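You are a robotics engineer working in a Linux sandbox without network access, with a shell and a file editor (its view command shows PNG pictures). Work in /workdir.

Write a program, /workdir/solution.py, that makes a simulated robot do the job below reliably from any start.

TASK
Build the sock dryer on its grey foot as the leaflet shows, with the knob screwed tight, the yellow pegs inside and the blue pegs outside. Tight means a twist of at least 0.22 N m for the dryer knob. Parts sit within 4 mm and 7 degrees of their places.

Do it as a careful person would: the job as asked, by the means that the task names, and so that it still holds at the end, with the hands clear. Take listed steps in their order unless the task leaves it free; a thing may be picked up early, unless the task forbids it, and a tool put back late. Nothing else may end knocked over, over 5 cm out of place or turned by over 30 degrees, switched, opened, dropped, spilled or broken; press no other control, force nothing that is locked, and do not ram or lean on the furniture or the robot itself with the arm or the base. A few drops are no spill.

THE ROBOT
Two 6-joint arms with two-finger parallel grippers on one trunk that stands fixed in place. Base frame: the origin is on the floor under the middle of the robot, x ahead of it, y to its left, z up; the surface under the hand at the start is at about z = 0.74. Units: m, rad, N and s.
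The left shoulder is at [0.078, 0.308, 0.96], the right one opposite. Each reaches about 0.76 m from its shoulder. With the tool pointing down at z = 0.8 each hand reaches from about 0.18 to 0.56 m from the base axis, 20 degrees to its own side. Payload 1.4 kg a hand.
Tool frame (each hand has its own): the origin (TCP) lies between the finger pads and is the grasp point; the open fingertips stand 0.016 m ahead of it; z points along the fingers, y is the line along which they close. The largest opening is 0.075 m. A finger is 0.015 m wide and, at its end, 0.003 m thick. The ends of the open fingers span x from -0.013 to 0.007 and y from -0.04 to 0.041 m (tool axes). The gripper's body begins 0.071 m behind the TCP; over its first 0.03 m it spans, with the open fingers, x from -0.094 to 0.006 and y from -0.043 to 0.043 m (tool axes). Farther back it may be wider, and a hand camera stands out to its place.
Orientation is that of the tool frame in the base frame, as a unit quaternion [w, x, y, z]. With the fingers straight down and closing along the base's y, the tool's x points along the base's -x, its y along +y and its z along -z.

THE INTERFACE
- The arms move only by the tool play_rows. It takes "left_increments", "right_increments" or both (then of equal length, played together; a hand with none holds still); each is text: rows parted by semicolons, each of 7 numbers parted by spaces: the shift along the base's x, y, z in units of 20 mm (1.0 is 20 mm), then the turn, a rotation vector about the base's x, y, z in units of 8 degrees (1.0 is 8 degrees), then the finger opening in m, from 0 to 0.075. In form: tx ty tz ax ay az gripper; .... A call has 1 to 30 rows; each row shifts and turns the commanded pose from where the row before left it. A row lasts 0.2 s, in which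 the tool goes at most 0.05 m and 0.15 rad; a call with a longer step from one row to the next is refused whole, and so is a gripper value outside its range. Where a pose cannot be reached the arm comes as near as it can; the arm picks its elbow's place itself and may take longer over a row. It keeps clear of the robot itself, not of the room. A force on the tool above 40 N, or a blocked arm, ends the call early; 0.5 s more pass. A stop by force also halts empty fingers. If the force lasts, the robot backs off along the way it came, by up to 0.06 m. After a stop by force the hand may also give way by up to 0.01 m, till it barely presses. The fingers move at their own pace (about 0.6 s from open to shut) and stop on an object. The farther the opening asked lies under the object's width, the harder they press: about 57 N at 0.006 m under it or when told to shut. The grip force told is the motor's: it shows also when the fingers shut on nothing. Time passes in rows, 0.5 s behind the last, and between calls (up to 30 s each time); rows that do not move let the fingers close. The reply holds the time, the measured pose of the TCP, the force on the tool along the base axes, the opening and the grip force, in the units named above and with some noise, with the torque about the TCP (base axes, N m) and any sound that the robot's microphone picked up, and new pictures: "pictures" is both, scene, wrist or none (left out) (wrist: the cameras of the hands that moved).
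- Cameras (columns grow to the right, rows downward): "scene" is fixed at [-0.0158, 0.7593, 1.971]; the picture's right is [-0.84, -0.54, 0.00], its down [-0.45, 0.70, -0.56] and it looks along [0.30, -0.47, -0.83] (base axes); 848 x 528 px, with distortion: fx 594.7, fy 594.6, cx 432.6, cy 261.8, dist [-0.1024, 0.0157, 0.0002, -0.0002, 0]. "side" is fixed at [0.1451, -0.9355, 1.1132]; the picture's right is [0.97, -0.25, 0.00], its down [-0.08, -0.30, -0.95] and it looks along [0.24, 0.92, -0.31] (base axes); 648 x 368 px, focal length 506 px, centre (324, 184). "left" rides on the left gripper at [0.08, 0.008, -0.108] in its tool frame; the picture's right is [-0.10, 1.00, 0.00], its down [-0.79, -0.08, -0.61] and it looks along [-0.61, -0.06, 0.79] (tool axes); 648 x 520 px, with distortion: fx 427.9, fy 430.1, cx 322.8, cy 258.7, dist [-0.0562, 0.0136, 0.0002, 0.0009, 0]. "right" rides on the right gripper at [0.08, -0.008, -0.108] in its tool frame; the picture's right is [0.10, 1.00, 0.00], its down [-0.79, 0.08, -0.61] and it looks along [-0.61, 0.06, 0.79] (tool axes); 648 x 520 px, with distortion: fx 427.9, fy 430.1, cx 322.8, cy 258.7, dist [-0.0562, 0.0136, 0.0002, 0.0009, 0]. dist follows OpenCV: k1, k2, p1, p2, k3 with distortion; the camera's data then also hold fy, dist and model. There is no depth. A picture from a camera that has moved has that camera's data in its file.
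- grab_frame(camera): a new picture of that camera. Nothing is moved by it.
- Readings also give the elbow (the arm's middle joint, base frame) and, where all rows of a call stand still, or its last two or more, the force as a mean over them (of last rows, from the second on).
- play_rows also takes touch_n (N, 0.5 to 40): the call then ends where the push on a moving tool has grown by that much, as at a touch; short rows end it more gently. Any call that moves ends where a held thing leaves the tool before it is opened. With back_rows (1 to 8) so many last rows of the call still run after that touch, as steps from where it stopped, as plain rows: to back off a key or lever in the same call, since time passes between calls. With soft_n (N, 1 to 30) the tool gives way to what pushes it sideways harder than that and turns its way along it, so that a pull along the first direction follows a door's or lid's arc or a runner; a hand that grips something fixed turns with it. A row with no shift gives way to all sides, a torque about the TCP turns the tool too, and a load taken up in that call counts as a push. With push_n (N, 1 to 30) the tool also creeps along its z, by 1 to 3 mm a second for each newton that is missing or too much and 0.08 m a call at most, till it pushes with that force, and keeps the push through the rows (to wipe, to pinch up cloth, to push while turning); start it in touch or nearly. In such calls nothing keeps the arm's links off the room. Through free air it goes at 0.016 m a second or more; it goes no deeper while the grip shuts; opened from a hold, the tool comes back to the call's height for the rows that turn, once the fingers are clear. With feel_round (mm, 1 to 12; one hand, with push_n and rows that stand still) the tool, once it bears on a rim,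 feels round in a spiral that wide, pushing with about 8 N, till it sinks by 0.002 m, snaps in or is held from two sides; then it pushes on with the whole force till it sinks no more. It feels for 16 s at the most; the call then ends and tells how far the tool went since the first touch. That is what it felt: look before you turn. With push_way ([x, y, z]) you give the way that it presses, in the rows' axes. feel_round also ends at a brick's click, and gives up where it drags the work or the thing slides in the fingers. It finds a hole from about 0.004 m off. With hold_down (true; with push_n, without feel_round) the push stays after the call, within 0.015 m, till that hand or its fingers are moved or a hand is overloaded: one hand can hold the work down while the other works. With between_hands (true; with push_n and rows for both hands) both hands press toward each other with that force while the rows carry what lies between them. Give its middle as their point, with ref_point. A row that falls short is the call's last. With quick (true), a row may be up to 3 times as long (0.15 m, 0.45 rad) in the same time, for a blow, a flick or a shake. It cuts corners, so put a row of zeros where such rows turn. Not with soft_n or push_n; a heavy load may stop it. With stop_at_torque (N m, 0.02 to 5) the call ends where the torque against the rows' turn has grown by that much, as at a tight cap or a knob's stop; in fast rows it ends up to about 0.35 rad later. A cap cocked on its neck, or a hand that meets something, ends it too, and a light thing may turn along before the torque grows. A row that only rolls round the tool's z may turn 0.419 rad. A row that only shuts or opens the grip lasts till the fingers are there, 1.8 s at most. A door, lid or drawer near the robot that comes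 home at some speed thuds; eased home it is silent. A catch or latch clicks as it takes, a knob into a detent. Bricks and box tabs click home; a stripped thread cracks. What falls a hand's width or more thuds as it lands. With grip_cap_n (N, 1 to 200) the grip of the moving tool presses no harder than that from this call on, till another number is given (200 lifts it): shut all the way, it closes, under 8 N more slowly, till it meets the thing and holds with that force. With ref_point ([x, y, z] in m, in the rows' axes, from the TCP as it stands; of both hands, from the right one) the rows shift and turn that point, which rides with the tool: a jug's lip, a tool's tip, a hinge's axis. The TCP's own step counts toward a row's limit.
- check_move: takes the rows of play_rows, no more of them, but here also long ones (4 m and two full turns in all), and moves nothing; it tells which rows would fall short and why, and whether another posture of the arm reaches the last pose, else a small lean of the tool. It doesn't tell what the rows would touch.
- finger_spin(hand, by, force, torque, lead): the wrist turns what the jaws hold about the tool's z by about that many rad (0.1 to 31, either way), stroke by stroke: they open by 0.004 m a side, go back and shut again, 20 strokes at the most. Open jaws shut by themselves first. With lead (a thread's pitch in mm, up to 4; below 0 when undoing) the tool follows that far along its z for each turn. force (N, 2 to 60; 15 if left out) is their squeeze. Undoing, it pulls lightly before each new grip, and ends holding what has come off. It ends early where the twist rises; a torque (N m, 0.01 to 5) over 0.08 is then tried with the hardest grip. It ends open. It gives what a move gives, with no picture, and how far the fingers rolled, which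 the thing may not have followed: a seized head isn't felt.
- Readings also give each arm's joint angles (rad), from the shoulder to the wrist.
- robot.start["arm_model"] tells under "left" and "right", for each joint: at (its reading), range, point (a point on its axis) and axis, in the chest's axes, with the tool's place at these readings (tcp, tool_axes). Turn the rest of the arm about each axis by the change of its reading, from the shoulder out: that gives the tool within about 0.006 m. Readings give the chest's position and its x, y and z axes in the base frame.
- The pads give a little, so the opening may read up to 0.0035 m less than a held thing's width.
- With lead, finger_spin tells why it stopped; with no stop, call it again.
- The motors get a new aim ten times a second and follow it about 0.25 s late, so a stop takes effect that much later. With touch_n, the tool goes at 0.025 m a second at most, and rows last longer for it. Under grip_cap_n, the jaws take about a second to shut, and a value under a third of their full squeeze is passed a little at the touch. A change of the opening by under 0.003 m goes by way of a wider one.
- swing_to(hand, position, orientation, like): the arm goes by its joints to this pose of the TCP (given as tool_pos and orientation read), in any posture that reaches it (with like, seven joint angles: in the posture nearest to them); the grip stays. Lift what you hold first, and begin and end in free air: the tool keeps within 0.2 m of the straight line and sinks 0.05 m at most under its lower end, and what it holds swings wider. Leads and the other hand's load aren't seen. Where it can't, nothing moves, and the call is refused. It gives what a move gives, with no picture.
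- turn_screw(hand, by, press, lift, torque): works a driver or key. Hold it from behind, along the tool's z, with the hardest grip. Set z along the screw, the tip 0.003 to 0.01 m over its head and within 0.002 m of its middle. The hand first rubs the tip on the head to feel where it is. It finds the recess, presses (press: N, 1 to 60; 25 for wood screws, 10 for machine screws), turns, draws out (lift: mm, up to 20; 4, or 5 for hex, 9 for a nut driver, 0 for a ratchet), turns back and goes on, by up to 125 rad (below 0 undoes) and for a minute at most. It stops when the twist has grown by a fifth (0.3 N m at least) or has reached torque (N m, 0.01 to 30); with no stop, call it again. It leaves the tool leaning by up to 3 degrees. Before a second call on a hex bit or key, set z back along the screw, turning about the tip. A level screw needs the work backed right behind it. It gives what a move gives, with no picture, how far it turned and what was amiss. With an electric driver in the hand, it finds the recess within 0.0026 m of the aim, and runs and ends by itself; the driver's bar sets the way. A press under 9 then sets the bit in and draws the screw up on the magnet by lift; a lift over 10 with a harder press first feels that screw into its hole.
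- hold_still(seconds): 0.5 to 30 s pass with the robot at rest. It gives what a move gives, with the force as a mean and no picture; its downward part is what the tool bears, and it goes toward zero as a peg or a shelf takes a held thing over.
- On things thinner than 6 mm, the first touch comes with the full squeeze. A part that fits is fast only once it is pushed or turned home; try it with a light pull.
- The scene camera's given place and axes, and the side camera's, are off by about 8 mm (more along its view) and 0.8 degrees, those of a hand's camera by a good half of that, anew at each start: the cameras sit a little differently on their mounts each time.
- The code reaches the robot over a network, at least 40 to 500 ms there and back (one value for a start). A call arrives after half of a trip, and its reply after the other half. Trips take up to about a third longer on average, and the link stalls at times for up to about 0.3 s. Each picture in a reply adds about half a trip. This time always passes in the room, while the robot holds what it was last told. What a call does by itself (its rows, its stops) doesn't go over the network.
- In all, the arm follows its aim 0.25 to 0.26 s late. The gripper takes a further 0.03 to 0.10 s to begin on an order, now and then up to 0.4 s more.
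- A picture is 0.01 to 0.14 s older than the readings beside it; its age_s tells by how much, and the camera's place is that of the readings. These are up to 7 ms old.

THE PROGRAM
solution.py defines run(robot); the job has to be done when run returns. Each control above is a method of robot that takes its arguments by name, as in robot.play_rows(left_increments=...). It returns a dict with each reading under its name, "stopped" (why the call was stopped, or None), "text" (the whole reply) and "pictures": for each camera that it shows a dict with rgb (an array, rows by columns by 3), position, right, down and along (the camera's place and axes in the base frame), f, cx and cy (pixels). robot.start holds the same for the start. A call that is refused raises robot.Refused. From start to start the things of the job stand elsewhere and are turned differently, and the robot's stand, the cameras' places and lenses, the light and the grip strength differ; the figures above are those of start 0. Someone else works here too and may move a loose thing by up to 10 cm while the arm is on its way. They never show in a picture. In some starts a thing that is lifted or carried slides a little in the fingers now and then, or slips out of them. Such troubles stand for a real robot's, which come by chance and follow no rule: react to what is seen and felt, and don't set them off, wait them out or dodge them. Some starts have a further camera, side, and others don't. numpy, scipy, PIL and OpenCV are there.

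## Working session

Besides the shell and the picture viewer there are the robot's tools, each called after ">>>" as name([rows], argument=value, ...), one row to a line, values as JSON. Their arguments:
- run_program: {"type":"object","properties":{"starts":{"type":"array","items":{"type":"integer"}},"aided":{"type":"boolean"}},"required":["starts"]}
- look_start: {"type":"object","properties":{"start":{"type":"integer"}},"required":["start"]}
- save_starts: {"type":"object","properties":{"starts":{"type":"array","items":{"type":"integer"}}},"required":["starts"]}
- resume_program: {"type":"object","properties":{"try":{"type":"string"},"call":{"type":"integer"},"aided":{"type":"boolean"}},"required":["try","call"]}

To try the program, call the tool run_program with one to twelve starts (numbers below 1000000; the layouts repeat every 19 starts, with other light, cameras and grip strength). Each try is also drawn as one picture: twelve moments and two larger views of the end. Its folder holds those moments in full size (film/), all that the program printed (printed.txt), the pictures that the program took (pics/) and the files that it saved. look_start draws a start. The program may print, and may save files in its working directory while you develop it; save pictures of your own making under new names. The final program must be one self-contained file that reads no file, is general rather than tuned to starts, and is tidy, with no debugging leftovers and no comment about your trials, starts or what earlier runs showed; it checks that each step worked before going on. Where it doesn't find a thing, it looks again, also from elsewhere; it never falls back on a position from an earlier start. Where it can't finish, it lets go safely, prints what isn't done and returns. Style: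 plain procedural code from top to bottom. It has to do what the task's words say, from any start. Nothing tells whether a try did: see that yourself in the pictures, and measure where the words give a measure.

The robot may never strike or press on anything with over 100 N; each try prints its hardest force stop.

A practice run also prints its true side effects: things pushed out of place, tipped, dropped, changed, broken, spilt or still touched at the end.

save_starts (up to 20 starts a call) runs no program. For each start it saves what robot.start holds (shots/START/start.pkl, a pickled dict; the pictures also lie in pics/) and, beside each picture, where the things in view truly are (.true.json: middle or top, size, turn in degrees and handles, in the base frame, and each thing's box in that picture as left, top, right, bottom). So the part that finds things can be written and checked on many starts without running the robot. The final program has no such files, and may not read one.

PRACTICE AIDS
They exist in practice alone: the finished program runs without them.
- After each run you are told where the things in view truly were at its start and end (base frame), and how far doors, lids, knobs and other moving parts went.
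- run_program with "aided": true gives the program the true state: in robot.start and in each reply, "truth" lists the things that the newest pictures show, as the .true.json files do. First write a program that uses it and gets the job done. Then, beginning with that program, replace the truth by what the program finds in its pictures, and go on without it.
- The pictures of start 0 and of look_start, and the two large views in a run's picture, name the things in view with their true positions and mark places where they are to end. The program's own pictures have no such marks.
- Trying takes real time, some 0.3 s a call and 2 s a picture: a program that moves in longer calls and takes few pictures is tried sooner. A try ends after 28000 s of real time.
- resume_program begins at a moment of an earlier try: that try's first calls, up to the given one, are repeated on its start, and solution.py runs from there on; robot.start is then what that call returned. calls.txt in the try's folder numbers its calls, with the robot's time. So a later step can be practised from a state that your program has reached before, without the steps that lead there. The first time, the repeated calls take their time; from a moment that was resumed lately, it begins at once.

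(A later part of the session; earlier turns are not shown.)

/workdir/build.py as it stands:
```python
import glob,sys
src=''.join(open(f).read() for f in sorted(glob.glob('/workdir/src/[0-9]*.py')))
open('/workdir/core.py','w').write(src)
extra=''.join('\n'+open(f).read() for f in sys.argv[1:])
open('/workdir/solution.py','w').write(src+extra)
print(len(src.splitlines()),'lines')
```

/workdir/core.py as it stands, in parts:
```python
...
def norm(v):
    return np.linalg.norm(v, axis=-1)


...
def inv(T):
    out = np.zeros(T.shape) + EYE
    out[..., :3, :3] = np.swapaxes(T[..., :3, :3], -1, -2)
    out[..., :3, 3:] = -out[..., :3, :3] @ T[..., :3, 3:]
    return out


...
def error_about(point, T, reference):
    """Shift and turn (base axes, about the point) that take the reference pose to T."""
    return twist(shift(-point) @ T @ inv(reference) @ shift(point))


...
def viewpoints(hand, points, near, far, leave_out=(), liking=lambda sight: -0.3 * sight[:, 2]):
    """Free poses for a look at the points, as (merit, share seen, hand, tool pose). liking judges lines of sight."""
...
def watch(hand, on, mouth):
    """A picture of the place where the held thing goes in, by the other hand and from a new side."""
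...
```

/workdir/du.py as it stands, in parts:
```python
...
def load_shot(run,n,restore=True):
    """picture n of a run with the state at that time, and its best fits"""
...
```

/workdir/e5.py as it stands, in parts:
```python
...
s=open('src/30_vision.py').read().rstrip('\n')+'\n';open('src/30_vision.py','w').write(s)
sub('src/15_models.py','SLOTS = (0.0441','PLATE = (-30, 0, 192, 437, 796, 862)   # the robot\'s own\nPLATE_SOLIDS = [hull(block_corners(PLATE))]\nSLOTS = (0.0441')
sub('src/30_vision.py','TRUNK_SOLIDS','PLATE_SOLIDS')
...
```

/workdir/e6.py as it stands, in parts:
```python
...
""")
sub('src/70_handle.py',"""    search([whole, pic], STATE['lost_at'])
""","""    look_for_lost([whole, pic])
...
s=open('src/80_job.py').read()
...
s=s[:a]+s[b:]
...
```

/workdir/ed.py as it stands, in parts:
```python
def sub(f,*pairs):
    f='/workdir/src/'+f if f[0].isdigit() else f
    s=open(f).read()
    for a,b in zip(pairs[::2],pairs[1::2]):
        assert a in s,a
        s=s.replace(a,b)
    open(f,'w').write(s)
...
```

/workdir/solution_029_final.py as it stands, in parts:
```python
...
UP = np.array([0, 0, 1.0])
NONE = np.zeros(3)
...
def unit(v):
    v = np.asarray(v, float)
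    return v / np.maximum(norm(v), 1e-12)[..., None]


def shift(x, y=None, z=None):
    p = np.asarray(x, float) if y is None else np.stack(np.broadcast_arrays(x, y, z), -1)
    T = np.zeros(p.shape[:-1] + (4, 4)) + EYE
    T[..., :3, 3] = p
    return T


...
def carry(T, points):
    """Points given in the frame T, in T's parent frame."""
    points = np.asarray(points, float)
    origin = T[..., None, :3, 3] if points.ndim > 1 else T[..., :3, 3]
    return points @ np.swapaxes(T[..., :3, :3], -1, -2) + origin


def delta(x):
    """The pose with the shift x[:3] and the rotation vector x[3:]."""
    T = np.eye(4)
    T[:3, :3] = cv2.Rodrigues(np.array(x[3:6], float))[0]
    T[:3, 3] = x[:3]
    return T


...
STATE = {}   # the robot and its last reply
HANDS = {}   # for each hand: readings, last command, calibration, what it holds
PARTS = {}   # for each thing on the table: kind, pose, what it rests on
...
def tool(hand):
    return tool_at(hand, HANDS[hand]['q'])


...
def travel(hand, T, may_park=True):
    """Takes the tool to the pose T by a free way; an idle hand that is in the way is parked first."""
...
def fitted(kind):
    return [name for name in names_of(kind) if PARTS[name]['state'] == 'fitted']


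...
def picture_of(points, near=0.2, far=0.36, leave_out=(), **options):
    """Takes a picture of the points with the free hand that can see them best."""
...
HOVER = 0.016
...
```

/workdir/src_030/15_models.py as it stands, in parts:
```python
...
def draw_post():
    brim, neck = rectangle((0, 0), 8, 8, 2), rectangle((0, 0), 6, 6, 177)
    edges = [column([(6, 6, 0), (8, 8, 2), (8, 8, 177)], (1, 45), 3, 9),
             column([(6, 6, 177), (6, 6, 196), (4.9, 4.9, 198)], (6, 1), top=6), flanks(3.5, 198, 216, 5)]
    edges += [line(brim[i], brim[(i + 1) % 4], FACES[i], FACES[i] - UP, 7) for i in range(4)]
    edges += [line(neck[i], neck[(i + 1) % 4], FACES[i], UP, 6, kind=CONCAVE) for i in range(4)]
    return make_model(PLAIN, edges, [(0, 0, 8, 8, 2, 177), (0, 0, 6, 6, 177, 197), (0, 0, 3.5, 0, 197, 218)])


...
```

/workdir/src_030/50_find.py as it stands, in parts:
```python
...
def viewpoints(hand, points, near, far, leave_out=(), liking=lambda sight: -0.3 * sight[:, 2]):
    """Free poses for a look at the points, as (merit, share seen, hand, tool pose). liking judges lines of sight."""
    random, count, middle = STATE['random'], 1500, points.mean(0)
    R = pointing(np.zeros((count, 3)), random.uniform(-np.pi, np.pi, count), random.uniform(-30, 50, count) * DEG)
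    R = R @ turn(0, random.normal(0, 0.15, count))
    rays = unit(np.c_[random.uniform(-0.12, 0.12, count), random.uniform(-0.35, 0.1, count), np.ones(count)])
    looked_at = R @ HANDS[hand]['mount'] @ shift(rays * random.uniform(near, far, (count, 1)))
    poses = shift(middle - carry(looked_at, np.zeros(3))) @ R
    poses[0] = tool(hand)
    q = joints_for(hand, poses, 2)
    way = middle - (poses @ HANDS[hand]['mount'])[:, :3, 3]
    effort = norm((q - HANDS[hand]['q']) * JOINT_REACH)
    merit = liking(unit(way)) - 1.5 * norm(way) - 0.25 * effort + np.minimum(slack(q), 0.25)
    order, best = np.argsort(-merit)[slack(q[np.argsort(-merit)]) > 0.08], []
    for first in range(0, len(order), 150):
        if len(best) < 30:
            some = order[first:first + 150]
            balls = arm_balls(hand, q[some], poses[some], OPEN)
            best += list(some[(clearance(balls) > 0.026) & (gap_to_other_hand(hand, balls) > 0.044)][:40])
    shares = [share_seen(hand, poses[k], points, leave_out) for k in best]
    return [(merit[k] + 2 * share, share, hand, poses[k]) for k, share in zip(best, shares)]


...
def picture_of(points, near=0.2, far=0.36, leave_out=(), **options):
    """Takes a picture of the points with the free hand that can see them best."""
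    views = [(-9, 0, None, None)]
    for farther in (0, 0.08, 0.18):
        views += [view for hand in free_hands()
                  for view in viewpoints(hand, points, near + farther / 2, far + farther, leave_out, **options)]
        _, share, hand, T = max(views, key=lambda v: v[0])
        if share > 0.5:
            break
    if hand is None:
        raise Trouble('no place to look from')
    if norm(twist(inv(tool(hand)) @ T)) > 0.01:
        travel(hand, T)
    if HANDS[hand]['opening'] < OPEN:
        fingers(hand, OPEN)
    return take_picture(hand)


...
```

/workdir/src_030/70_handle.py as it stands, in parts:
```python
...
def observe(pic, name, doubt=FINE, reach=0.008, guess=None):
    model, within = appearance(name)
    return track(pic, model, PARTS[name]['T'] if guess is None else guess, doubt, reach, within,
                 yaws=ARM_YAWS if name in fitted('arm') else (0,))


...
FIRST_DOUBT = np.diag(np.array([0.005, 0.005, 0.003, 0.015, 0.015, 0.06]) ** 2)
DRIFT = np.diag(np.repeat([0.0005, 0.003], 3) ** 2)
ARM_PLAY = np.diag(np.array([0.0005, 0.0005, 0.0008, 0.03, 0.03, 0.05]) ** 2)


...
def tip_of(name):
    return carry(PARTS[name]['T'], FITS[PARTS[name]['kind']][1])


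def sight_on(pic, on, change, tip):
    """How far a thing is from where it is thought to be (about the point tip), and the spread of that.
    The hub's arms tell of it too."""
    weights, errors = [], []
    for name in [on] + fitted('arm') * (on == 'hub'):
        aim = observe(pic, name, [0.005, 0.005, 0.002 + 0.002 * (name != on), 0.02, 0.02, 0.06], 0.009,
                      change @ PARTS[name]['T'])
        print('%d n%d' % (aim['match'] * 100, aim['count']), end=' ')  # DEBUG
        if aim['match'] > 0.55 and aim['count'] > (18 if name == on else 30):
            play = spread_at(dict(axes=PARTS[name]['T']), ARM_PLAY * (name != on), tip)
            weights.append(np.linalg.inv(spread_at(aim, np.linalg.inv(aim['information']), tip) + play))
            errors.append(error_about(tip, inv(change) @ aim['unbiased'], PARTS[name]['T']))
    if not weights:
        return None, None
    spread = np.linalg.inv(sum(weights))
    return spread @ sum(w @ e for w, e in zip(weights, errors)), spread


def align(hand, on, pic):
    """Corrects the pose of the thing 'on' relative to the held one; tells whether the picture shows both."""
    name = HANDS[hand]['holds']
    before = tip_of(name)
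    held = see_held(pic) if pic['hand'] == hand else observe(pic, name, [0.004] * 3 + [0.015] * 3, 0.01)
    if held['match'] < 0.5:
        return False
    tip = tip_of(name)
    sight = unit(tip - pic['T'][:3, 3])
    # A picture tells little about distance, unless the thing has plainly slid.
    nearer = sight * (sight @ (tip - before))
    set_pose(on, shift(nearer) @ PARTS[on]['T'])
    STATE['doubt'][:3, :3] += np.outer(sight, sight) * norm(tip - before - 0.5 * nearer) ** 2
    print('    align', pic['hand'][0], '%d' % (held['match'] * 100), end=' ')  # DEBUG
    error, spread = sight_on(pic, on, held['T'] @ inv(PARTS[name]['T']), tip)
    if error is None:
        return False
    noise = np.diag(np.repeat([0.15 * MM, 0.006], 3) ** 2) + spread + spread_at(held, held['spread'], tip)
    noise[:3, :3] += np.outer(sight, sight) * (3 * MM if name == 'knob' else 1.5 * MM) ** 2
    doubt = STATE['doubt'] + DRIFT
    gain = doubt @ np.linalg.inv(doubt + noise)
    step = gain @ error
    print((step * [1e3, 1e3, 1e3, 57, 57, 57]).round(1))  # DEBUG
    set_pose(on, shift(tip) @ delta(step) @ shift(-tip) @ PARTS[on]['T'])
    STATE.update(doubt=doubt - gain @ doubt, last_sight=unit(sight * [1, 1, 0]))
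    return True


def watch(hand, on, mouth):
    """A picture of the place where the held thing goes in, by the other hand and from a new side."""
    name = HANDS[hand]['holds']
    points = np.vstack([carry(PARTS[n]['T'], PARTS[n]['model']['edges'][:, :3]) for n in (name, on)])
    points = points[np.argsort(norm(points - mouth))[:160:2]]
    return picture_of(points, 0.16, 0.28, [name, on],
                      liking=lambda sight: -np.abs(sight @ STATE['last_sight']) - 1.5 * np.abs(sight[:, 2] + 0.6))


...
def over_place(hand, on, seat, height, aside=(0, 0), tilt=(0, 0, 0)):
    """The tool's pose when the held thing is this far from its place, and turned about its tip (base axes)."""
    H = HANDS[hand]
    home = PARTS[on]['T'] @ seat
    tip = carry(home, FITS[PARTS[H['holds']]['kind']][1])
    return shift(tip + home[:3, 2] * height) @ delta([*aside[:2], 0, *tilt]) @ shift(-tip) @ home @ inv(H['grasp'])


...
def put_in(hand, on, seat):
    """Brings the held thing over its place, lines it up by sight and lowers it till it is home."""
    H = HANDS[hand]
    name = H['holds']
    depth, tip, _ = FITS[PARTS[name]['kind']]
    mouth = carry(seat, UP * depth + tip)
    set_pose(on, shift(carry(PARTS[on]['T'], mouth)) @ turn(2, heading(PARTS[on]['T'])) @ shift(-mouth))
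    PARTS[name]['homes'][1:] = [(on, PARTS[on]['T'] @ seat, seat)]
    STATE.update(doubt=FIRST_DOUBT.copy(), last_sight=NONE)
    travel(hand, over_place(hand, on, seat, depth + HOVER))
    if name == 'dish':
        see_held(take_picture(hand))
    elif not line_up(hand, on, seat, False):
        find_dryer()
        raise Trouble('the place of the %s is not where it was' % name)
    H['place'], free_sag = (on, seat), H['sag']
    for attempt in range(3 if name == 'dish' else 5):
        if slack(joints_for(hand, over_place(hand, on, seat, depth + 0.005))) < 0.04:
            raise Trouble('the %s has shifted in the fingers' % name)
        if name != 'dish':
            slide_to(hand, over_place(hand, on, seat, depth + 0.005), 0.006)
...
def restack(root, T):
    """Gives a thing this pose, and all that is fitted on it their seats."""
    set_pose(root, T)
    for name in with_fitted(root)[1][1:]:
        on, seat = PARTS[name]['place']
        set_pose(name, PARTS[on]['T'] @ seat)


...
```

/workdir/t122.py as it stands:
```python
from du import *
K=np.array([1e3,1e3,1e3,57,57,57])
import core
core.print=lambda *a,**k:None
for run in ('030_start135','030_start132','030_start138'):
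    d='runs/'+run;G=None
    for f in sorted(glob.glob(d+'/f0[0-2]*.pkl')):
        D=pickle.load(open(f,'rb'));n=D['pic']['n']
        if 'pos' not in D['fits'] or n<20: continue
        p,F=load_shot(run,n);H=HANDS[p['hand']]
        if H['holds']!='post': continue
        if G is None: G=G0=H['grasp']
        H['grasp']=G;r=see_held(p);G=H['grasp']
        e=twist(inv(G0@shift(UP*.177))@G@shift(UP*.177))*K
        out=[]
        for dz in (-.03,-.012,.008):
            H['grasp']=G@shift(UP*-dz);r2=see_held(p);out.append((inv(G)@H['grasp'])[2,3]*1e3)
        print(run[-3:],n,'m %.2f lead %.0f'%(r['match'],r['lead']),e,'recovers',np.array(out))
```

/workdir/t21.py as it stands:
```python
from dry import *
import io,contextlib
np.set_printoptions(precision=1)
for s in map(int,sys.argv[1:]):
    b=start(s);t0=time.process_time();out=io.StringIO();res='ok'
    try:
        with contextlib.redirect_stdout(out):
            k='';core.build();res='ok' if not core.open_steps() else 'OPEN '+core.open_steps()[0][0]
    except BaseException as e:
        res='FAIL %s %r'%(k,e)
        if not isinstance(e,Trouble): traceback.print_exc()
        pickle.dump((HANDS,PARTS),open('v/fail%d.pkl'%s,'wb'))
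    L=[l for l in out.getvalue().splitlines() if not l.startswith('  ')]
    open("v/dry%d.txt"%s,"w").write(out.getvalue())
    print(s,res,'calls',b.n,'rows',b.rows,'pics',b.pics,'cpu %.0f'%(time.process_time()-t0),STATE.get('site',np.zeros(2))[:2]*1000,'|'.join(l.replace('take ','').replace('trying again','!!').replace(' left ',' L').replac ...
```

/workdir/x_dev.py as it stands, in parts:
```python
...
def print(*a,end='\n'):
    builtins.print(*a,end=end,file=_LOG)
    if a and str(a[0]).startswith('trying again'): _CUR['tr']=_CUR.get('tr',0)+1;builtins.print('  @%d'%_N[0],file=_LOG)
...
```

```bash
cd /workdir && python - <<'E'
from ed import *
f='src/70_handle.py'
sub(f,"""ARM_PLAY = np.diag(np.array([0.0005, 0.0005, 0.0008, 0.03, 0.03, 0.05]) ** 2)
""","""# What sits on a thing tells of its pose too, but for this play.
RIDERS_PLAY = dict(hub=('arm', [0.0005, 0.0005, 0.0008, 0.03, 0.03, 0.05]),
                   foot=('dish', [0.002, 0.002, 0.002, 0.005, 0.005, 3]))
""",
'''    """How far a thing is from where it is thought to be (about the point tip), and the spread of that.
    The hub's arms tell of it too."""
    weights, errors = [], []
    for name in [on] + fitted('arm') * (on == 'hub'):
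''','''    """How far a thing is from where it is thought to be (about the point tip), and the spread of that."""
    weights, errors = [], []
    rider, leeway = RIDERS_PLAY.get(on, (None, np.zeros(6)))
    for name in [on] + fitted(rider):
''',
"ARM_PLAY * (name != on), tip)","np.diag(leeway) ** 2 * (name != on), tip)",
'''def align(hand, on, pic):''','''def see_from_aside(pic, name):
    """Finds what the other hand holds; the long post may hang askew."""
    if name != 'post':
        return observe(pic, name, [0.004] * 3 + [0.015] * 3, 0.01)
    tip = tip_of(name)
    across = unit((tip - pic['T'][:3, 3]) * [1, 1, 0])
    guesses = [shift(tip) @ delta([*NONE, *across * k * 0.04]) @ shift(-tip) @ PARTS[name]['T'] for k in range(-2, 3)]
    return max((observe(pic, name, [0.004] * 3 + [0.025, 0.025, 0.015], 0.014, T) for T in guesses),
               key=lambda f: f['evidence'])


def swing_doubt(hand):
    """The holder's own camera can hardly tell how far the post has swung toward it."""
    axis = tool(hand)[:3, 1] * 0.04
    swing = np.r_[np.cross(axis, tip_of('post') - tool(hand)[:3, 3]), axis]
    return np.outer(swing, swing)


def align(hand, on, pic):''',
"observe(pic, name, [0.004] * 3 + [0.015] * 3, 0.01)\n    if held","see_from_aside(pic, name)\n    if held",
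"""    travel(hand, over_place(hand, on, seat, depth + HOVER))
""","""    travel(hand, over_place(hand, on, seat, depth + HOVER))
    if name == 'post':
        STATE['doubt'] += swing_doubt(hand)
""",
'''    return picture_of(points, 0.16, 0.28, [name, on],
                      liking=lambda sight: -np.abs(sight @ STATE['last_sight']) - 1.5 * np.abs(sight[:, 2] + 0.6))
''','''    pic = picture_of(points, 0.16, 0.28, [name, on],
                     liking=lambda sight: -np.abs(sight @ STATE['last_sight']) - 1.5 * np.abs(sight[:, 2] + 0.6))
    STATE['last_sight'] = unit((mouth - pic['T'][:3, 3]) * [1, 1, 0])
    return pic
''')
E
grep -n -A3 "^def fitted\|^def set_pose" src/*.py; grep -n -A8 "^def set_pose" src/*.py | tail -6; python build.py x_dev.py; cp solution_029_final.py solution.py; cat > t123.py <<'E'
from du import *
K=np.array([1e3,1e3,1e3,57,57,57])
for run,first in (('030_start135',103),('030_start132',122),('030_start138',101)):
    d='runs/'+run;G=None
    for f in sorted(glob.glob(d+'/f0[0-2]*.pkl')):
        D=pickle.load(open(f,'rb'));n=D['pic']['n']
        if 'pos' not in D['fits'] or n<first: continue
        p,F=load_shot(run,n);H=HANDS['left']
        if H['holds']!='post': continue
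        if G is None: G=H['grasp'];FT=PARTS['foot']['T'];DB=FIRST_DOUBT+swing_doubt('left')
        H['grasp']=G;PARTS['post']['T']=tool('left')@G;restack('foot',FT);STATE['doubt']=DB
        print(run[-3:],n,end=' ');ok=align('left','foot',p);G=H['grasp'];FT=PARTS['foot']['T'];DB=STATE['doubt']
        m=carry(FT,UP*.052)
        if ok: print('        mouth',m*1e3,'tilt',FT[:2,2]*57,'sd',np.sqrt(np.diag(DB))*K)
        else: print()
E
python t123.py
```

```text
src/35_calibrate.py:19:def set_pose(name, T):
src/35_calibrate.py-20-    """Moves a thing together with all that rests on it."""
src/35_calibrate.py-21-    change = T @ inv(PARTS[name]['T'])
src/35_calibrate.py-22-    PARTS[name]['T'] = T
--
src/50_find.py:241:def fitted(kind):
src/50_find.py-242-    return [name for name in names_of(kind) if PARTS[name]['state'] == 'fitted']
src/50_find.py-243-
src/50_find.py-244-
src/35_calibrate.py-22-    PARTS[name]['T'] = T
src/35_calibrate.py-23-    for other, part in PARTS.items():
src/35_calibrate.py-24-        if part['on'] == name:
src/35_calibrate.py-25-            set_pose(other, change @ part['T'])
src/35_calibrate.py-26-
src/35_calibrate.py-27-
3079 lines
135 103     align l 72 0 n0 99 n37 [ 1.8  1.7  1.6  0.3 -0.1 -0.1]
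        mouth [301.03  23.71 790.96] tilt [-0.11 -0.29] sd [2.69 5.45 3.3  1.52 0.8  3.42]
135 106     align r 85 94 n41 92 n147 [ 1.3 -0.3 -0.6 -0.4  0.5  0.2]
        mouth [302.17  23.29 790.25] tilt [0.39 0.1 ] sd [0.6  2.63 1.58 1.01 0.46 2.74]
135 108     align l 71 0 n0 95 n43 [ 0.1  0.3  0.5  0.1 -0.   0. ]
        mouth [302.19  23.35 790.3 ] tilt [ 0.38 -0.04] sd [0.74 2.52 1.91 0.9  0.44 2.73]
135 110     align r 91 72 n27 89 n125 [-0.3  0.7 -0.1 -0.1  0.1  0.1]
        mouth [301.87  24.   790.22] tilt [0.51 0.01] sd [0.42 1.82 1.02 0.76 0.35 2.31]
135 121     align l 67 0 n0 96 n44 [ 0.  -0.   0.1  0.1 -0.  -0. ]
        mouth [301.89  24.03 790.48] tilt [ 0.49 -0.04] sd [0.63 1.76 1.11 0.74 0.37 2.31]
135 123     align r 83 69 n24 81 n124 [-1.7 -5.1  2.1 -1.4  0.4 -0.8]
        mouth [300.19  18.88 792.62] tilt [0.92 1.36] sd [0.64 0.98 0.71 0.57 0.35 2.15]
135 124     align r 83 76 n26 84 n121 [-0.4 -0.3  0.  -0.4  0.2 -0.3]
        mouth [299.78  18.6  792.7 ] tilt [1.09 1.73] sd [0.71 0.92 0.67 0.5  0.35 1.99]
135 129     align l 69 0 n0 90 n38 [ 0.2  0.1 -0.   0.1 -0.1  0.2]
        mouth [300.02  18.39 792.12] tilt [0.95 1.66] sd [0.81 1.14 1.26 0.51 0.37 1.99]
135 131     align r 87 79 n38 90 n128 [-0.8  0.  -0.3 -0.2  0.1 -0.2]
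        mouth [299.19  18.37 791.86] tilt [1.04 1.82] sd [0.69 1.06 0.77 0.49 0.37 1.87]
135 133     align r 90 77 n40 88 n121 [-0.1  0.1 -0.4 -0.   0.1  0. ]
        mouth [299.1   18.45 791.47] tilt [1.11 1.86] sd [0.63 1.08 0.75 0.48 0.38 1.75]
135 135     align l 73 0 n0 96 n42 [ 0.2  0.1 -0.   0.1 -0.2  0.1]
        mouth [299.38  18.73 791.86] tilt [0.94 1.8 ] sd [0.75 1.24 1.19 0.5  0.39 1.75]
135 137     align r 91 65 n25 89 n113 [ 1.3 -1.6 -0.1 -0.1 -0.1  0.3]
        mouth [300.69  17.11 791.77] tilt [0.81 1.94] sd [0.53 0.88 0.63 0.45 0.36 1.67]
135 148     align l 60 0 n0 98 n56 [ 0.3  2.9  4.9  0.1 -0.   0. ]
        mouth [300.75  17.59 792.31] tilt [0.78 1.86] sd [0.72 1.8  2.53 0.48 0.37 1.68]
135 151     align l 76 0 n0 90 n62 [ 0.1  1.   0.5 -0.  -0.1 -0.1]
        mouth [300.74  18.56 792.74] tilt [0.65 1.86] sd [0.82 1.55 1.89 0.48 0.36 1.68]
135 154     align l 74 0 n0 95 n46 [ 0.   0.6  0.   0.2 -0.  -0. ]
        mouth [300.75  18.72 791.96] tilt [0.64 1.69] sd [0.89 1.76 2.34 0.5  0.38 1.68]
135 156     align r 69 72 n13 86 n119 [ 0.8  2.7  2.1  0.4 -0.2 -0.3]
        mouth [301.56  21.43 794.09] tilt [0.44 1.27] sd [0.95 1.33 1.57 0.46 0.38 1.68]
135 157     align r 70 69 n12 44 n70 
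135 163     align l 70 0 n0 97 n46 [-0.1  0.1 -0.7  0.1  0.   0.1]
        mouth [301.51  21.67 793.53] tilt [0.46 1.18] sd [0.99 1.42 1.55 0.48 0.39 1.69]
135 165     align r 83 82 n35 85 n121 [0.8 0.6 0.6 0.1 0.1 0.1]
        mouth [302.27  22.34 794.13] tilt [0.56 1.09] sd [0.6  1.23 0.85 0.47 0.36 1.66]
135 167     align l 75 0 n0 96 n48 [-0.1  0.4 -0.3  0.1  0.  -0. ]
        mouth [302.16  22.71 793.76] tilt [0.59 1.03] sd [0.74 1.28 0.93 0.49 0.37 1.66]
135 169     align r 86 69 n29 89 n58 [-1.3  4.3 -1.4  0.6  0.1 -0.2]
        mouth [300.88  27.09 792.38] tilt [0.64 0.47] sd [0.79 0.65 0.73 0.41 0.38 1.59]
135 180     align l 76 0 n0 99 n52 [ 0.2  0.  -0.1  0.  -0.1 -0. ]
        mouth [301.06  27.1  792.23] tilt [0.57 0.46] sd [0.87 0.83 0.9  0.44 0.39 1.59]
135 182     align r 68 74 n29 86 n137 [ 1.3  1.7  1.7  0.2 -0.3  0.2]
        mouth [302.42  28.81 793.88] tilt [0.25 0.24] sd [0.56 0.79 0.82 0.43 0.35 1.53]
135 192     align l 72 0 n0 87 n64 [-0.1 -0.7 -1.7 -0.   0.  -0. ]
        mouth [302.44  28.66 793.39] tilt [0.28 0.25] sd [0.71 1.23 1.82 0.43 0.33 1.53]
132 122     align l 80 0 n0 96 n53 [ 1.2 -0.4 -1.1 -0.1 -0.   0. ]
        mouth [298.62  41.05 792.32] tilt [-0.05  0.11] sd [2.35 4.88 2.34 1.48 0.75 3.42]
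132 125     align r 71 91 n42 86 n131 [ 1.   4.1  1.4  0.2  0.2 -0.4]
        mouth [299.51  45.18 793.72] tilt [ 0.14 -0.1 ] sd [1.26 2.19 1.05 0.89 0.52 3.11]
132 127     align l 81 0 n0 90 n53 [-0.  -0.  -0.2 -0.2 -0.  -0. ]
        mouth [299.48  45.18 793.59] tilt [0.12 0.08] sd [1.13 1.93 1.02 0.83 0.49 3.1 ]
132 129     align r 66 63 n30 78 n120 [ 0.4  0.2 -0.8  0.1  0.1 -0.3]
        mouth [299.91  45.42 792.74] tilt [ 0.18 -0.02] sd [1.07 1.37 0.85 0.64 0.44 2.74]
132 138     align l 82 99 n14 86 n70 [-0.1 -0.3 -0.6 -0.   0.1 -0. ]
        mouth [299.89  45.5  792.78] tilt [0.24 0.02] sd [0.97 1.48 1.54 0.57 0.36 2.72]
138 101     align l 94 0 n0 96 n51 [ 1.1 -0.8 -1.3 -0.2 -0.3 -0. ]
        mouth [291.45  38.57 791.93] tilt [-0.29  0.19] sd [4.14 2.35 2.29 0.75 1.28 3.41]
138 104     align r 91 87 n41 93 n136 [-3.2  0.8 -0.6 -0.3  1.  -0.1]
        mouth [288.02  39.33 791.23] tilt [0.69 0.45] sd [0.88 1.79 1.01 0.6  0.54 2.66]
138 106     align l 91 0 n0 95 n49 [ 0.2 -0.2  0.2 -0.1 -0.1 -0.1]
        mouth [288.21  39.09 791.49] tilt [0.55 0.54] sd [0.97 1.5  1.05 0.56 0.54 2.64]
138 108     align r 94 88 n33 90 n128 [-0.6 -0.  -0.6 -0.1  0.2  0.5]
        mouth [287.59  39.08 790.85] tilt [0.78 0.63] sd [0.62 1.3  0.76 0.5  0.4  2.1 ]
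138 118     align l 94 0 n0 85 n61 [ 0.3  0.  -0.4  0.  -0.  -0.1]
        mouth [287.32  39.09 791.61] tilt [0.74 0.59] sd [1.1  1.17 1.61 0.46 0.41 2.1 ]
```

```bash
cd /workdir && python - <<'E'
from ed import *
f='src/70_handle.py'
sub(f,"""            errors.append(error_about(tip, inv(change) @ aim['unbiased'], PARTS[name]['T']))
""","""            errors.append(error_about(tip, inv(change) @ aim['unbiased'], PARTS[name]['T']))
        elif name == 'foot':   # the dish alone doesn't tell where the socket is
            break
""")
E
python build.py x_dev.py; cp solution_029_final.py solution.py; cat > t124.py <<'E'
from du import *
import core
for run,n,last in (('030_start135',108,(-.11,.99,0)),('030_start132',127,(-.48,.88,0)),('030_start138',106,(-.34,.94,0))):
    p,F=load_shot(run,n);mouth=carry(PARTS['foot']['T'],UP*.052);last=np.array(last)
    points = np.vstack([carry(PARTS[k]['T'], PARTS[k]['model']['edges'][:, :3]) for k in ('post','foot')]);points = points[np.argsort(norm(points - mouth))[:160:2]]
    print(run,'holder',tool('left')[:3,2])
    for w in (1,2.5):
        B=[];t=time.time()
        for k in range(8):
            V=viewpoints('right',points,.16,.28,['post','foot'],liking=lambda sight: -w*np.abs(sight @ last) - 1.5 * np.abs(sight[:, 2] + 0.6))
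            if not V: print('none');continue
            m,sh,_,T=max(V,key=lambda v:v[0]);s=unit(mouth-(T@HANDS['right']['mount'])[:3,3]);B.append((m,sh,np.arctan2(s[1],s[0])*57-np.arctan2(last[1],last[0])*57,s[2],len(V)))
        print(w,'%.1fs'%((time.time()-t)/8),' | '.join('m%.2f s%.2f az%.0f z%.2f n%d'%b for b in B))
E
python t124.py
```

```text
3081 lines
030_start135 holder [-0.   -0.47 -0.88]
1 0.1s m0.47 s0.90 az21 z-0.42 n16 | m0.54 s0.90 az22 z-0.43 n23 | m0.63 s0.90 az-16 z-0.51 n16 | m0.59 s0.90 az23 z-0.47 n19 | m0.65 s0.90 az19 z-0.51 n20 | m0.52 s0.90 az20 z-0.45 n16 | m0.50 s0.90 az8 z-0.43 n8 | m0.60 s0.90 az14 z-0.49 n14
2.5 0.1s m-0.46 s0.90 az28 z-0.50 n17 | m-0.53 s0.89 az42 z-0.40 n6 | m-0.56 s0.90 az35 z-0.41 n21 | m-0.54 s0.90 az28 z-0.47 n14 | m-0.41 s0.90 az36 z-0.48 n17 | m-0.19 s0.90 az-39 z-0.52 n14 | m-0.49 s0.90 az30 z-0.50 n26 | m-0.76 s0.90 az-0 z-0.47 n21
030_start132 holder [-0.   -0.4  -0.92]
1 0.1s m0.34 s0.91 az-0 z-0.35 n10 | m0.37 s0.91 az10 z-0.37 n11 | m0.43 s0.91 az-13 z-0.40 n12 | m0.34 s0.91 az-30 z-0.34 n9 | m0.42 s0.91 az-17 z-0.40 n7 | m0.34 s0.91 az-0 z-0.35 n9 | m0.34 s0.91 az-7 z-0.37 n8 | m0.34 s0.91 az-0 z-0.35 n6
2.5 0.1s m-0.71 s0.91 az-40 z-0.33 n13 | m-0.90 s0.91 az-23 z-0.37 n18 | m-0.80 s0.90 az-44 z-0.22 n12 | m-0.75 s0.91 az-37 z-0.32 n3 | m-0.86 s0.91 az-33 z-0.33 n8 | m-0.62 s0.91 az-42 z-0.34 n8 | m0.05 s0.93 az-59 z-0.42 n10 | m-1.06 s0.91 az8 z-0.37 n9
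030_start138 holder [ 0.41 -0.01 -0.91]
1 0.1s m0.47 s0.90 az-35 z-0.39 n16 | m0.57 s0.91 az-27 z-0.46 n18 | m0.49 s0.91 az-25 z-0.43 n9 | m0.40 s0.90 az5 z-0.40 n11 | m0.49 s0.91 az7 z-0.44 n14 | m0.42 s0.90 az-23 z-0.38 n8 | m0.42 s0.91 az-6 z-0.42 n5 | m0.72 s0.91 az-54 z-0.43 n10
2.5 0.1s m-0.68 s0.90 az-36 z-0.39 n8 | m-0.91 s0.90 az35 z-0.37 n4 | m-0.74 s0.90 az-31 z-0.38 n16 | m-0.80 s0.90 az-31 z-0.35 n9 | m-0.88 s0.90 az-25 z-0.38 n12 | m-0.86 s0.91 az-8 z-0.43 n13 | m-0.78 s0.90 az-29 z-0.39 n16 | m-0.81 s0.90 az-28 z-0.38 n15
```

```bash
cd /workdir && python - <<'E'
from ed import *
sub('src/70_handle.py',"""    pic = picture_of(points, 0.16, 0.28, [name, on],
                     liking=lambda sight: -np.abs(sight @ STATE['last_sight']) - 1.5 * np.abs(sight[:, 2] + 0.6))
""","""    aside = np.cross(UP, STATE['last_sight'])
    pic = picture_of(points, 0.16, 0.28, [name, on],
                     liking=lambda sight: np.abs(unit(sight * [1, 1, 0]) @ aside) - 1.5 * np.abs(sight[:, 2] + 0.6))
""")
sub('src/50_find.py',"STATE['random'], 1500, points.mean(0)","STATE['random'], 4000, points.mean(0)")
E
grep -n -A2 "^def unit" src/10_geom.py; python build.py x_dev.py; cp solution_029_final.py solution.py; sed -i 's/-w\*np.abs(sight @ last)/np.abs(unit(sight*[1,1,0])@np.cross(UP,last))/; s/for w in (1,2.5)/for w in (1,)/' t124.py; python t124.py; python t123.py | grep -A1 "align r" | grep -v "^--" | cut -c1-130 | head -24; for l in "0 1 2 3 4" "5 6 7 8 9" "10 11 12 13 14" "15 16 17 18"; do (timeout 500 python t21.py $l 2>&1 | cut -c1-60 > v/dry_${l%% *}.txt &) ; done; nproc
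```

```text
32:def unit(v):
33-    v = np.asarray(v, float)
34-    return v / np.maximum(norm(v), 1e-12)[..., None]
3082 lines
030_start135 holder [-0.   -0.47 -0.88]
1 0.3s m1.91 s0.90 az32 z-0.45 n34 | m1.86 s0.90 az35 z-0.47 n43 | m1.99 s0.90 az-45 z-0.44 n35 | m1.94 s0.90 az37 z-0.45 n33 | m1.81 s0.90 az30 z-0.41 n33 | m1.83 s0.89 az40 z-0.38 n33 | m1.87 s0.90 az44 z-0.45 n43 | m1.75 s0.90 az17 z-0.52 n30
030_start132 holder [-0.   -0.4  -0.92]
1 0.3s m1.69 s0.91 az-28 z-0.36 n27 | m1.79 s0.91 az-31 z-0.39 n27 | m1.77 s0.91 az-38 z-0.34 n22 | m1.85 s0.91 az-37 z-0.39 n23 | m1.72 s0.91 az-43 z-0.28 n27 | m1.79 s0.91 az-45 z-0.30 n21 | m1.76 s0.91 az-44 z-0.29 n35 | m1.67 s0.91 az-30 z-0.32 n26
030_start138 holder [ 0.41 -0.01 -0.91]
1 0.3s m1.71 s0.90 az-31 z-0.33 n21 | m1.71 s0.90 az-30 z-0.34 n33 | m2.13 s0.91 az-58 z-0.45 n28 | m1.67 s0.90 az-22 z-0.41 n20 | m1.64 s0.91 az15 z-0.43 n25 | m1.82 s0.91 az-28 z-0.42 n16 | m1.88 s0.91 az-39 z-0.41 n32 | m1.84 s0.91 az-31 z-0.43 n35
135 106     align r 85 96 n42 91 n144 [ 3.1  1.7  0.6 -0.2  0.4  0. ]
        mouth [302.17  23.58 789.85] tilt [0.39 0.18] sd [0.64 3.44 2.07 1.2  0.51 2.73]
135 110     align r 92 77 n29 89 n127 [-0.2  1.2  0.3  0.1  0.1  0.2]
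        mouth [301.97  24.58 789.78] tilt [0.54 0.09] sd [0.4  2.22 1.23 0.87 0.37 2.37]
135 123     align r 83 69 n24 81 n124 [-1.2 -6.6  3.2 -1.7  0.4 -1.1]
        mouth [300.79  17.91 793.15] tilt [0.91 1.83] sd [0.54 0.99 0.71 0.61 0.36 2.19]
135 124     align r 83 76 n26 85 n123 [-0.4 -0.2  0.1 -0.3  0.1 -0.4]
        mouth [300.39  17.7  793.25] tilt [1.02 2.07] sd [0.66 0.9  0.65 0.53 0.36 2.  ]
135 131     align r 87 80 n38 90 n125 [-0.7  0.1 -0.4 -0.   0.1 -0.2]
        mouth [299.58  17.48 792.28] tilt [1.1  2.12] sd [0.66 1.02 0.75 0.51 0.37 1.86]
135 133     align r 90 76 n40 88 n118 [-0.2  0.1 -0.4  0.   0.1  0. ]
        mouth [299.4   17.62 791.9 ] tilt [1.16 2.11] sd [0.63 1.04 0.73 0.5  0.39 1.75]
135 137     align r 91 60 n23 88 n112 [ 0.9 -1.4 -0.2 -0.1 -0.2  0.5]
        mouth [300.4   16.39 792.15] tilt [0.97 2.27] sd [0.47 0.8  0.59 0.45 0.35 1.67]
135 156     align r 71 25 n9 
135 157     align r 72 22 n8 
135 163     align l 70 0 n0 
135 165     align r 82 70 n34 79 n123 [ 1.2  5.1  8.7  0.2 -0.   0.5]
        mouth [301.48  18.93 795.78] tilt [0.93 2.1 ] sd [0.53 0.99 0.9  0.45 0.35 1.62]
135 169     align r 85 62 n26 82 n55 [-1.6  6.1 -2.   0.9  0.1 -0.7]
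        mouth [299.78  25.11 793.63] tilt [1.09 1.18] sd [0.67 0.57 0.64 0.39 0.37 1.54]
135 182     align r 61 76 n29 88 n137 [ 2.4  1.4 -0.8  0.3 -0.4 -0.4]
        mouth [302.21  26.5  792.75] tilt [0.68 0.86] sd [0.47 0.67 0.7  0.39 0.34 1.48]
132 125     align r 71 90 n42 84 n128 [ 2.2  3.8  0.4  0.3  0.2 -0.3]
2
```

```bash
cd /workdir && pkill -f t21.py; python - <<'E'
from ed import *
sub('src/50_find.py',"STATE['random'], 4000, points.mean(0)","STATE['random'], 1500, points.mean(0)",
"""    for farther in (0, 0.08, 0.18):
        views +=""","""    for farther in (0, 0.03, 0.08, 0.18):
        views +=""",
"        if share > 0.5:\n            break","        if share > 0.5 and len(views) > 30:\n            break")
E
python build.py x_dev.py; cp solution_029_final.py solution.py; cat > t124.py <<'E'
from du import *
import core
for run,n,last in (('030_start135',108,(-.11,.99,0)),('030_start132',127,(-.48,.88,0)),('030_start138',106,(-.34,.94,0))):
    p,F=load_shot(run,n);mouth=carry(PARTS['foot']['T'],UP*.052);last=np.array(last);B=[];G={}
    core.travel=lambda h,T:G.update(T=T);core.take_picture=lambda h:dict(T=G['T']@HANDS[h]['mount'])
    for k in range(10):
        G['T']=tool('right');STATE['last_sight']=last;p=watch('left','foot',mouth);s=unit(mouth-p['T'][:3,3]);B.append((np.arctan2(s[1],s[0])*57-np.arctan2(last[1],last[0])*57,s[2],norm(mouth-p['T'][:3,3])))
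    print(' | '.join('az%.0f z%.2f r%.2f'%b for b in B))
E
python t124.py
```

```text
3082 lines
az33 z-0.51 r0.28 | az34 z-0.49 r0.27 | az31 z-0.44 r0.25 | az38 z-0.42 r0.27 | az29 z-0.54 r0.30 | az30 z-0.53 r0.29 | az-39 z-0.52 r0.31 | az-54 z-0.49 r0.30 | az-32 z-0.49 r0.31 | az-46 z-0.48 r0.31
az-71 z-0.40 r0.30 | az-46 z-0.45 r0.31 | az-78 z-0.44 r0.31 | az-35 z-0.47 r0.30 | az-30 z-0.35 r0.29 | az-74 z-0.45 r0.34 | az-72 z-0.49 r0.33 | az-26 z-0.41 r0.29 | az-74 z-0.47 r0.30 | az-86 z-0.47 r0.30
az-47 z-0.42 r0.29 | az-25 z-0.43 r0.27 | az-35 z-0.37 r0.28 | az-47 z-0.53 r0.32 | az-55 z-0.43 r0.32 | az-53 z-0.53 r0.31 | az-35 z-0.40 r0.29 | az-29 z-0.43 r0.30 | az-38 z-0.41 r0.27 | az-43 z-0.46 r0.31
```

```bash
cd /workdir && python - <<'E'
from ed import *
sub('src/15_models.py',"(1, 45), 3, 9),","(1, 45), 3, 20),")
E
python build.py x_dev.py; cp solution_029_final.py solution.py; python t122.py | cut -c1-120
```

```text
3082 lines
135 101 m 0.78 lead 49 [ 0.36  0.2  -0.63 -0.42  0.1   0.02] recovers [-0.14 -0.14 -0.11]
135 103 m 0.63 lead 23 [ 0.76  0.11 -0.61 -0.66 -0.99 -0.13] recovers [ 0.27  0.08 -0.21]
135 108 m 0.72 lead 41 [ 0.39  0.16 -0.25 -0.91 -2.74 -0.08] recovers [0.71 0.3  0.05]
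135 121 m 0.70 lead 36 [ 0.64  0.1  -0.31 -0.87 -2.4  -0.05] recovers [ 0.31  0.04 -0.24]
135 129 m 0.72 lead 39 [ 1.03 -0.02 -0.41 -0.78 -2.46 -0.35] recovers [-0.2  -0.45 -0.22]
135 135 m 0.73 lead 41 [ 1.12 -0.04 -0.53 -0.62 -1.86 -0.3 ] recovers [ 0.35 -0.4  -0.01]
135 148 m 0.66 lead 34 [-0.18  0.06 -0.05 -0.84 -6.69 -0.38] recovers [ 0.37  0.28 -0.09]
135 151 m 0.79 lead 62 [-0.74  0.18 -0.87 -0.46 -6.08 -0.29] recovers [-0.32  0.11  0.02]
135 154 m 0.76 lead 59 [-0.95 -0.11 -0.98  0.55 -6.82 -0.47] recovers [-0.63 -0.69 -0.38]
135 163 m 0.72 lead 50 [ 0.04 -0.2  -1.41  0.54 -6.07 -0.24] recovers [ 0.39 -1.41  0.22]
135 167 m 0.76 lead 58 [-0.06 -0.19 -1.37  0.51 -6.09 -0.1 ] recovers [ 0.46 -0.29  0.15]
135 180 m 0.78 lead 62 [-0.49 -0.09 -1.14  0.34 -6.52  0.17] recovers [ 0.33 -0.42  0.12]
135 192 m 0.72 lead 47 [-0.67  0.01 -0.82 -0.07 -5.77  0.36] recovers [ 1.87  0.45 -0.73]
132 120 m 0.74 lead 54 [ 0.65 -0.08  0.14  0.09  0.59  0.08] recovers [ 0.17  1.36 -0.15]
132 122 m 0.71 lead 47 [ 0.5  -0.21  0.1   0.2   1.58  0.09] recovers [-1.66  0.03  0.03]
132 127 m 0.77 lead 61 [ 0.38 -0.24  0.15  0.27  1.75  0.08] recovers [ 0.58  0.02 -0.03]
132 138 m 0.77 lead 58 [ 0.11 -0.05  0.47 -0.17  2.09  0.2 ] recovers [0.45 0.63 0.46]
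138 99 m 0.92 lead 82 [-0.35 -0.27  0.78  0.31 -0.07 -0.09] recovers [0.41 0.76 0.13]
138 101 m 0.95 lead 87 [-0.23 -0.29  0.59  0.35  0.93 -0.17] recovers [0.04 0.01 0.  ]
138 106 m 0.92 lead 80 [-0.11 -0.28  0.49  0.31  1.14 -0.19] recovers [ 0.12  0.17 -0.04]
138 118 m 0.94 lead 82 [-0.1  -0.25  0.69  0.21  1.92 -0.18] recovers [0.17 0.01 0.03]
```

```bash
cd /workdir && python final.py check; (timeout 300 python t21.py 0 7 2>&1 | cut -c1-70 > v/dry_a.txt &) ; timeout 300 python t21.py 11 18 2>&1 | cut -c1-70; sleep 5; cat v/dry_a.txt; python build.py x_dev.py; rm -rf src_031; cp -r src src_031
```

```text
3058 lines; {120: 0, 130: 0, 140: 0, 150: 0}
11 ok calls 396 rows 2689 pics 128 cpu 30 [290.  20.] aside hub L0.5|a
18 ok calls 333 rows 2308 pics 114 cpu 26 [290.  40.] aside arm3 R0.5|
0 ok calls 305 rows 2155 pics 111 cpu 23 [290.  20.] aside arm3 L0.5|d
7 ok calls 335 rows 2285 pics 116 cpu 25 [290.  20.] aside arm0 R0.5|d
3082 lines
```

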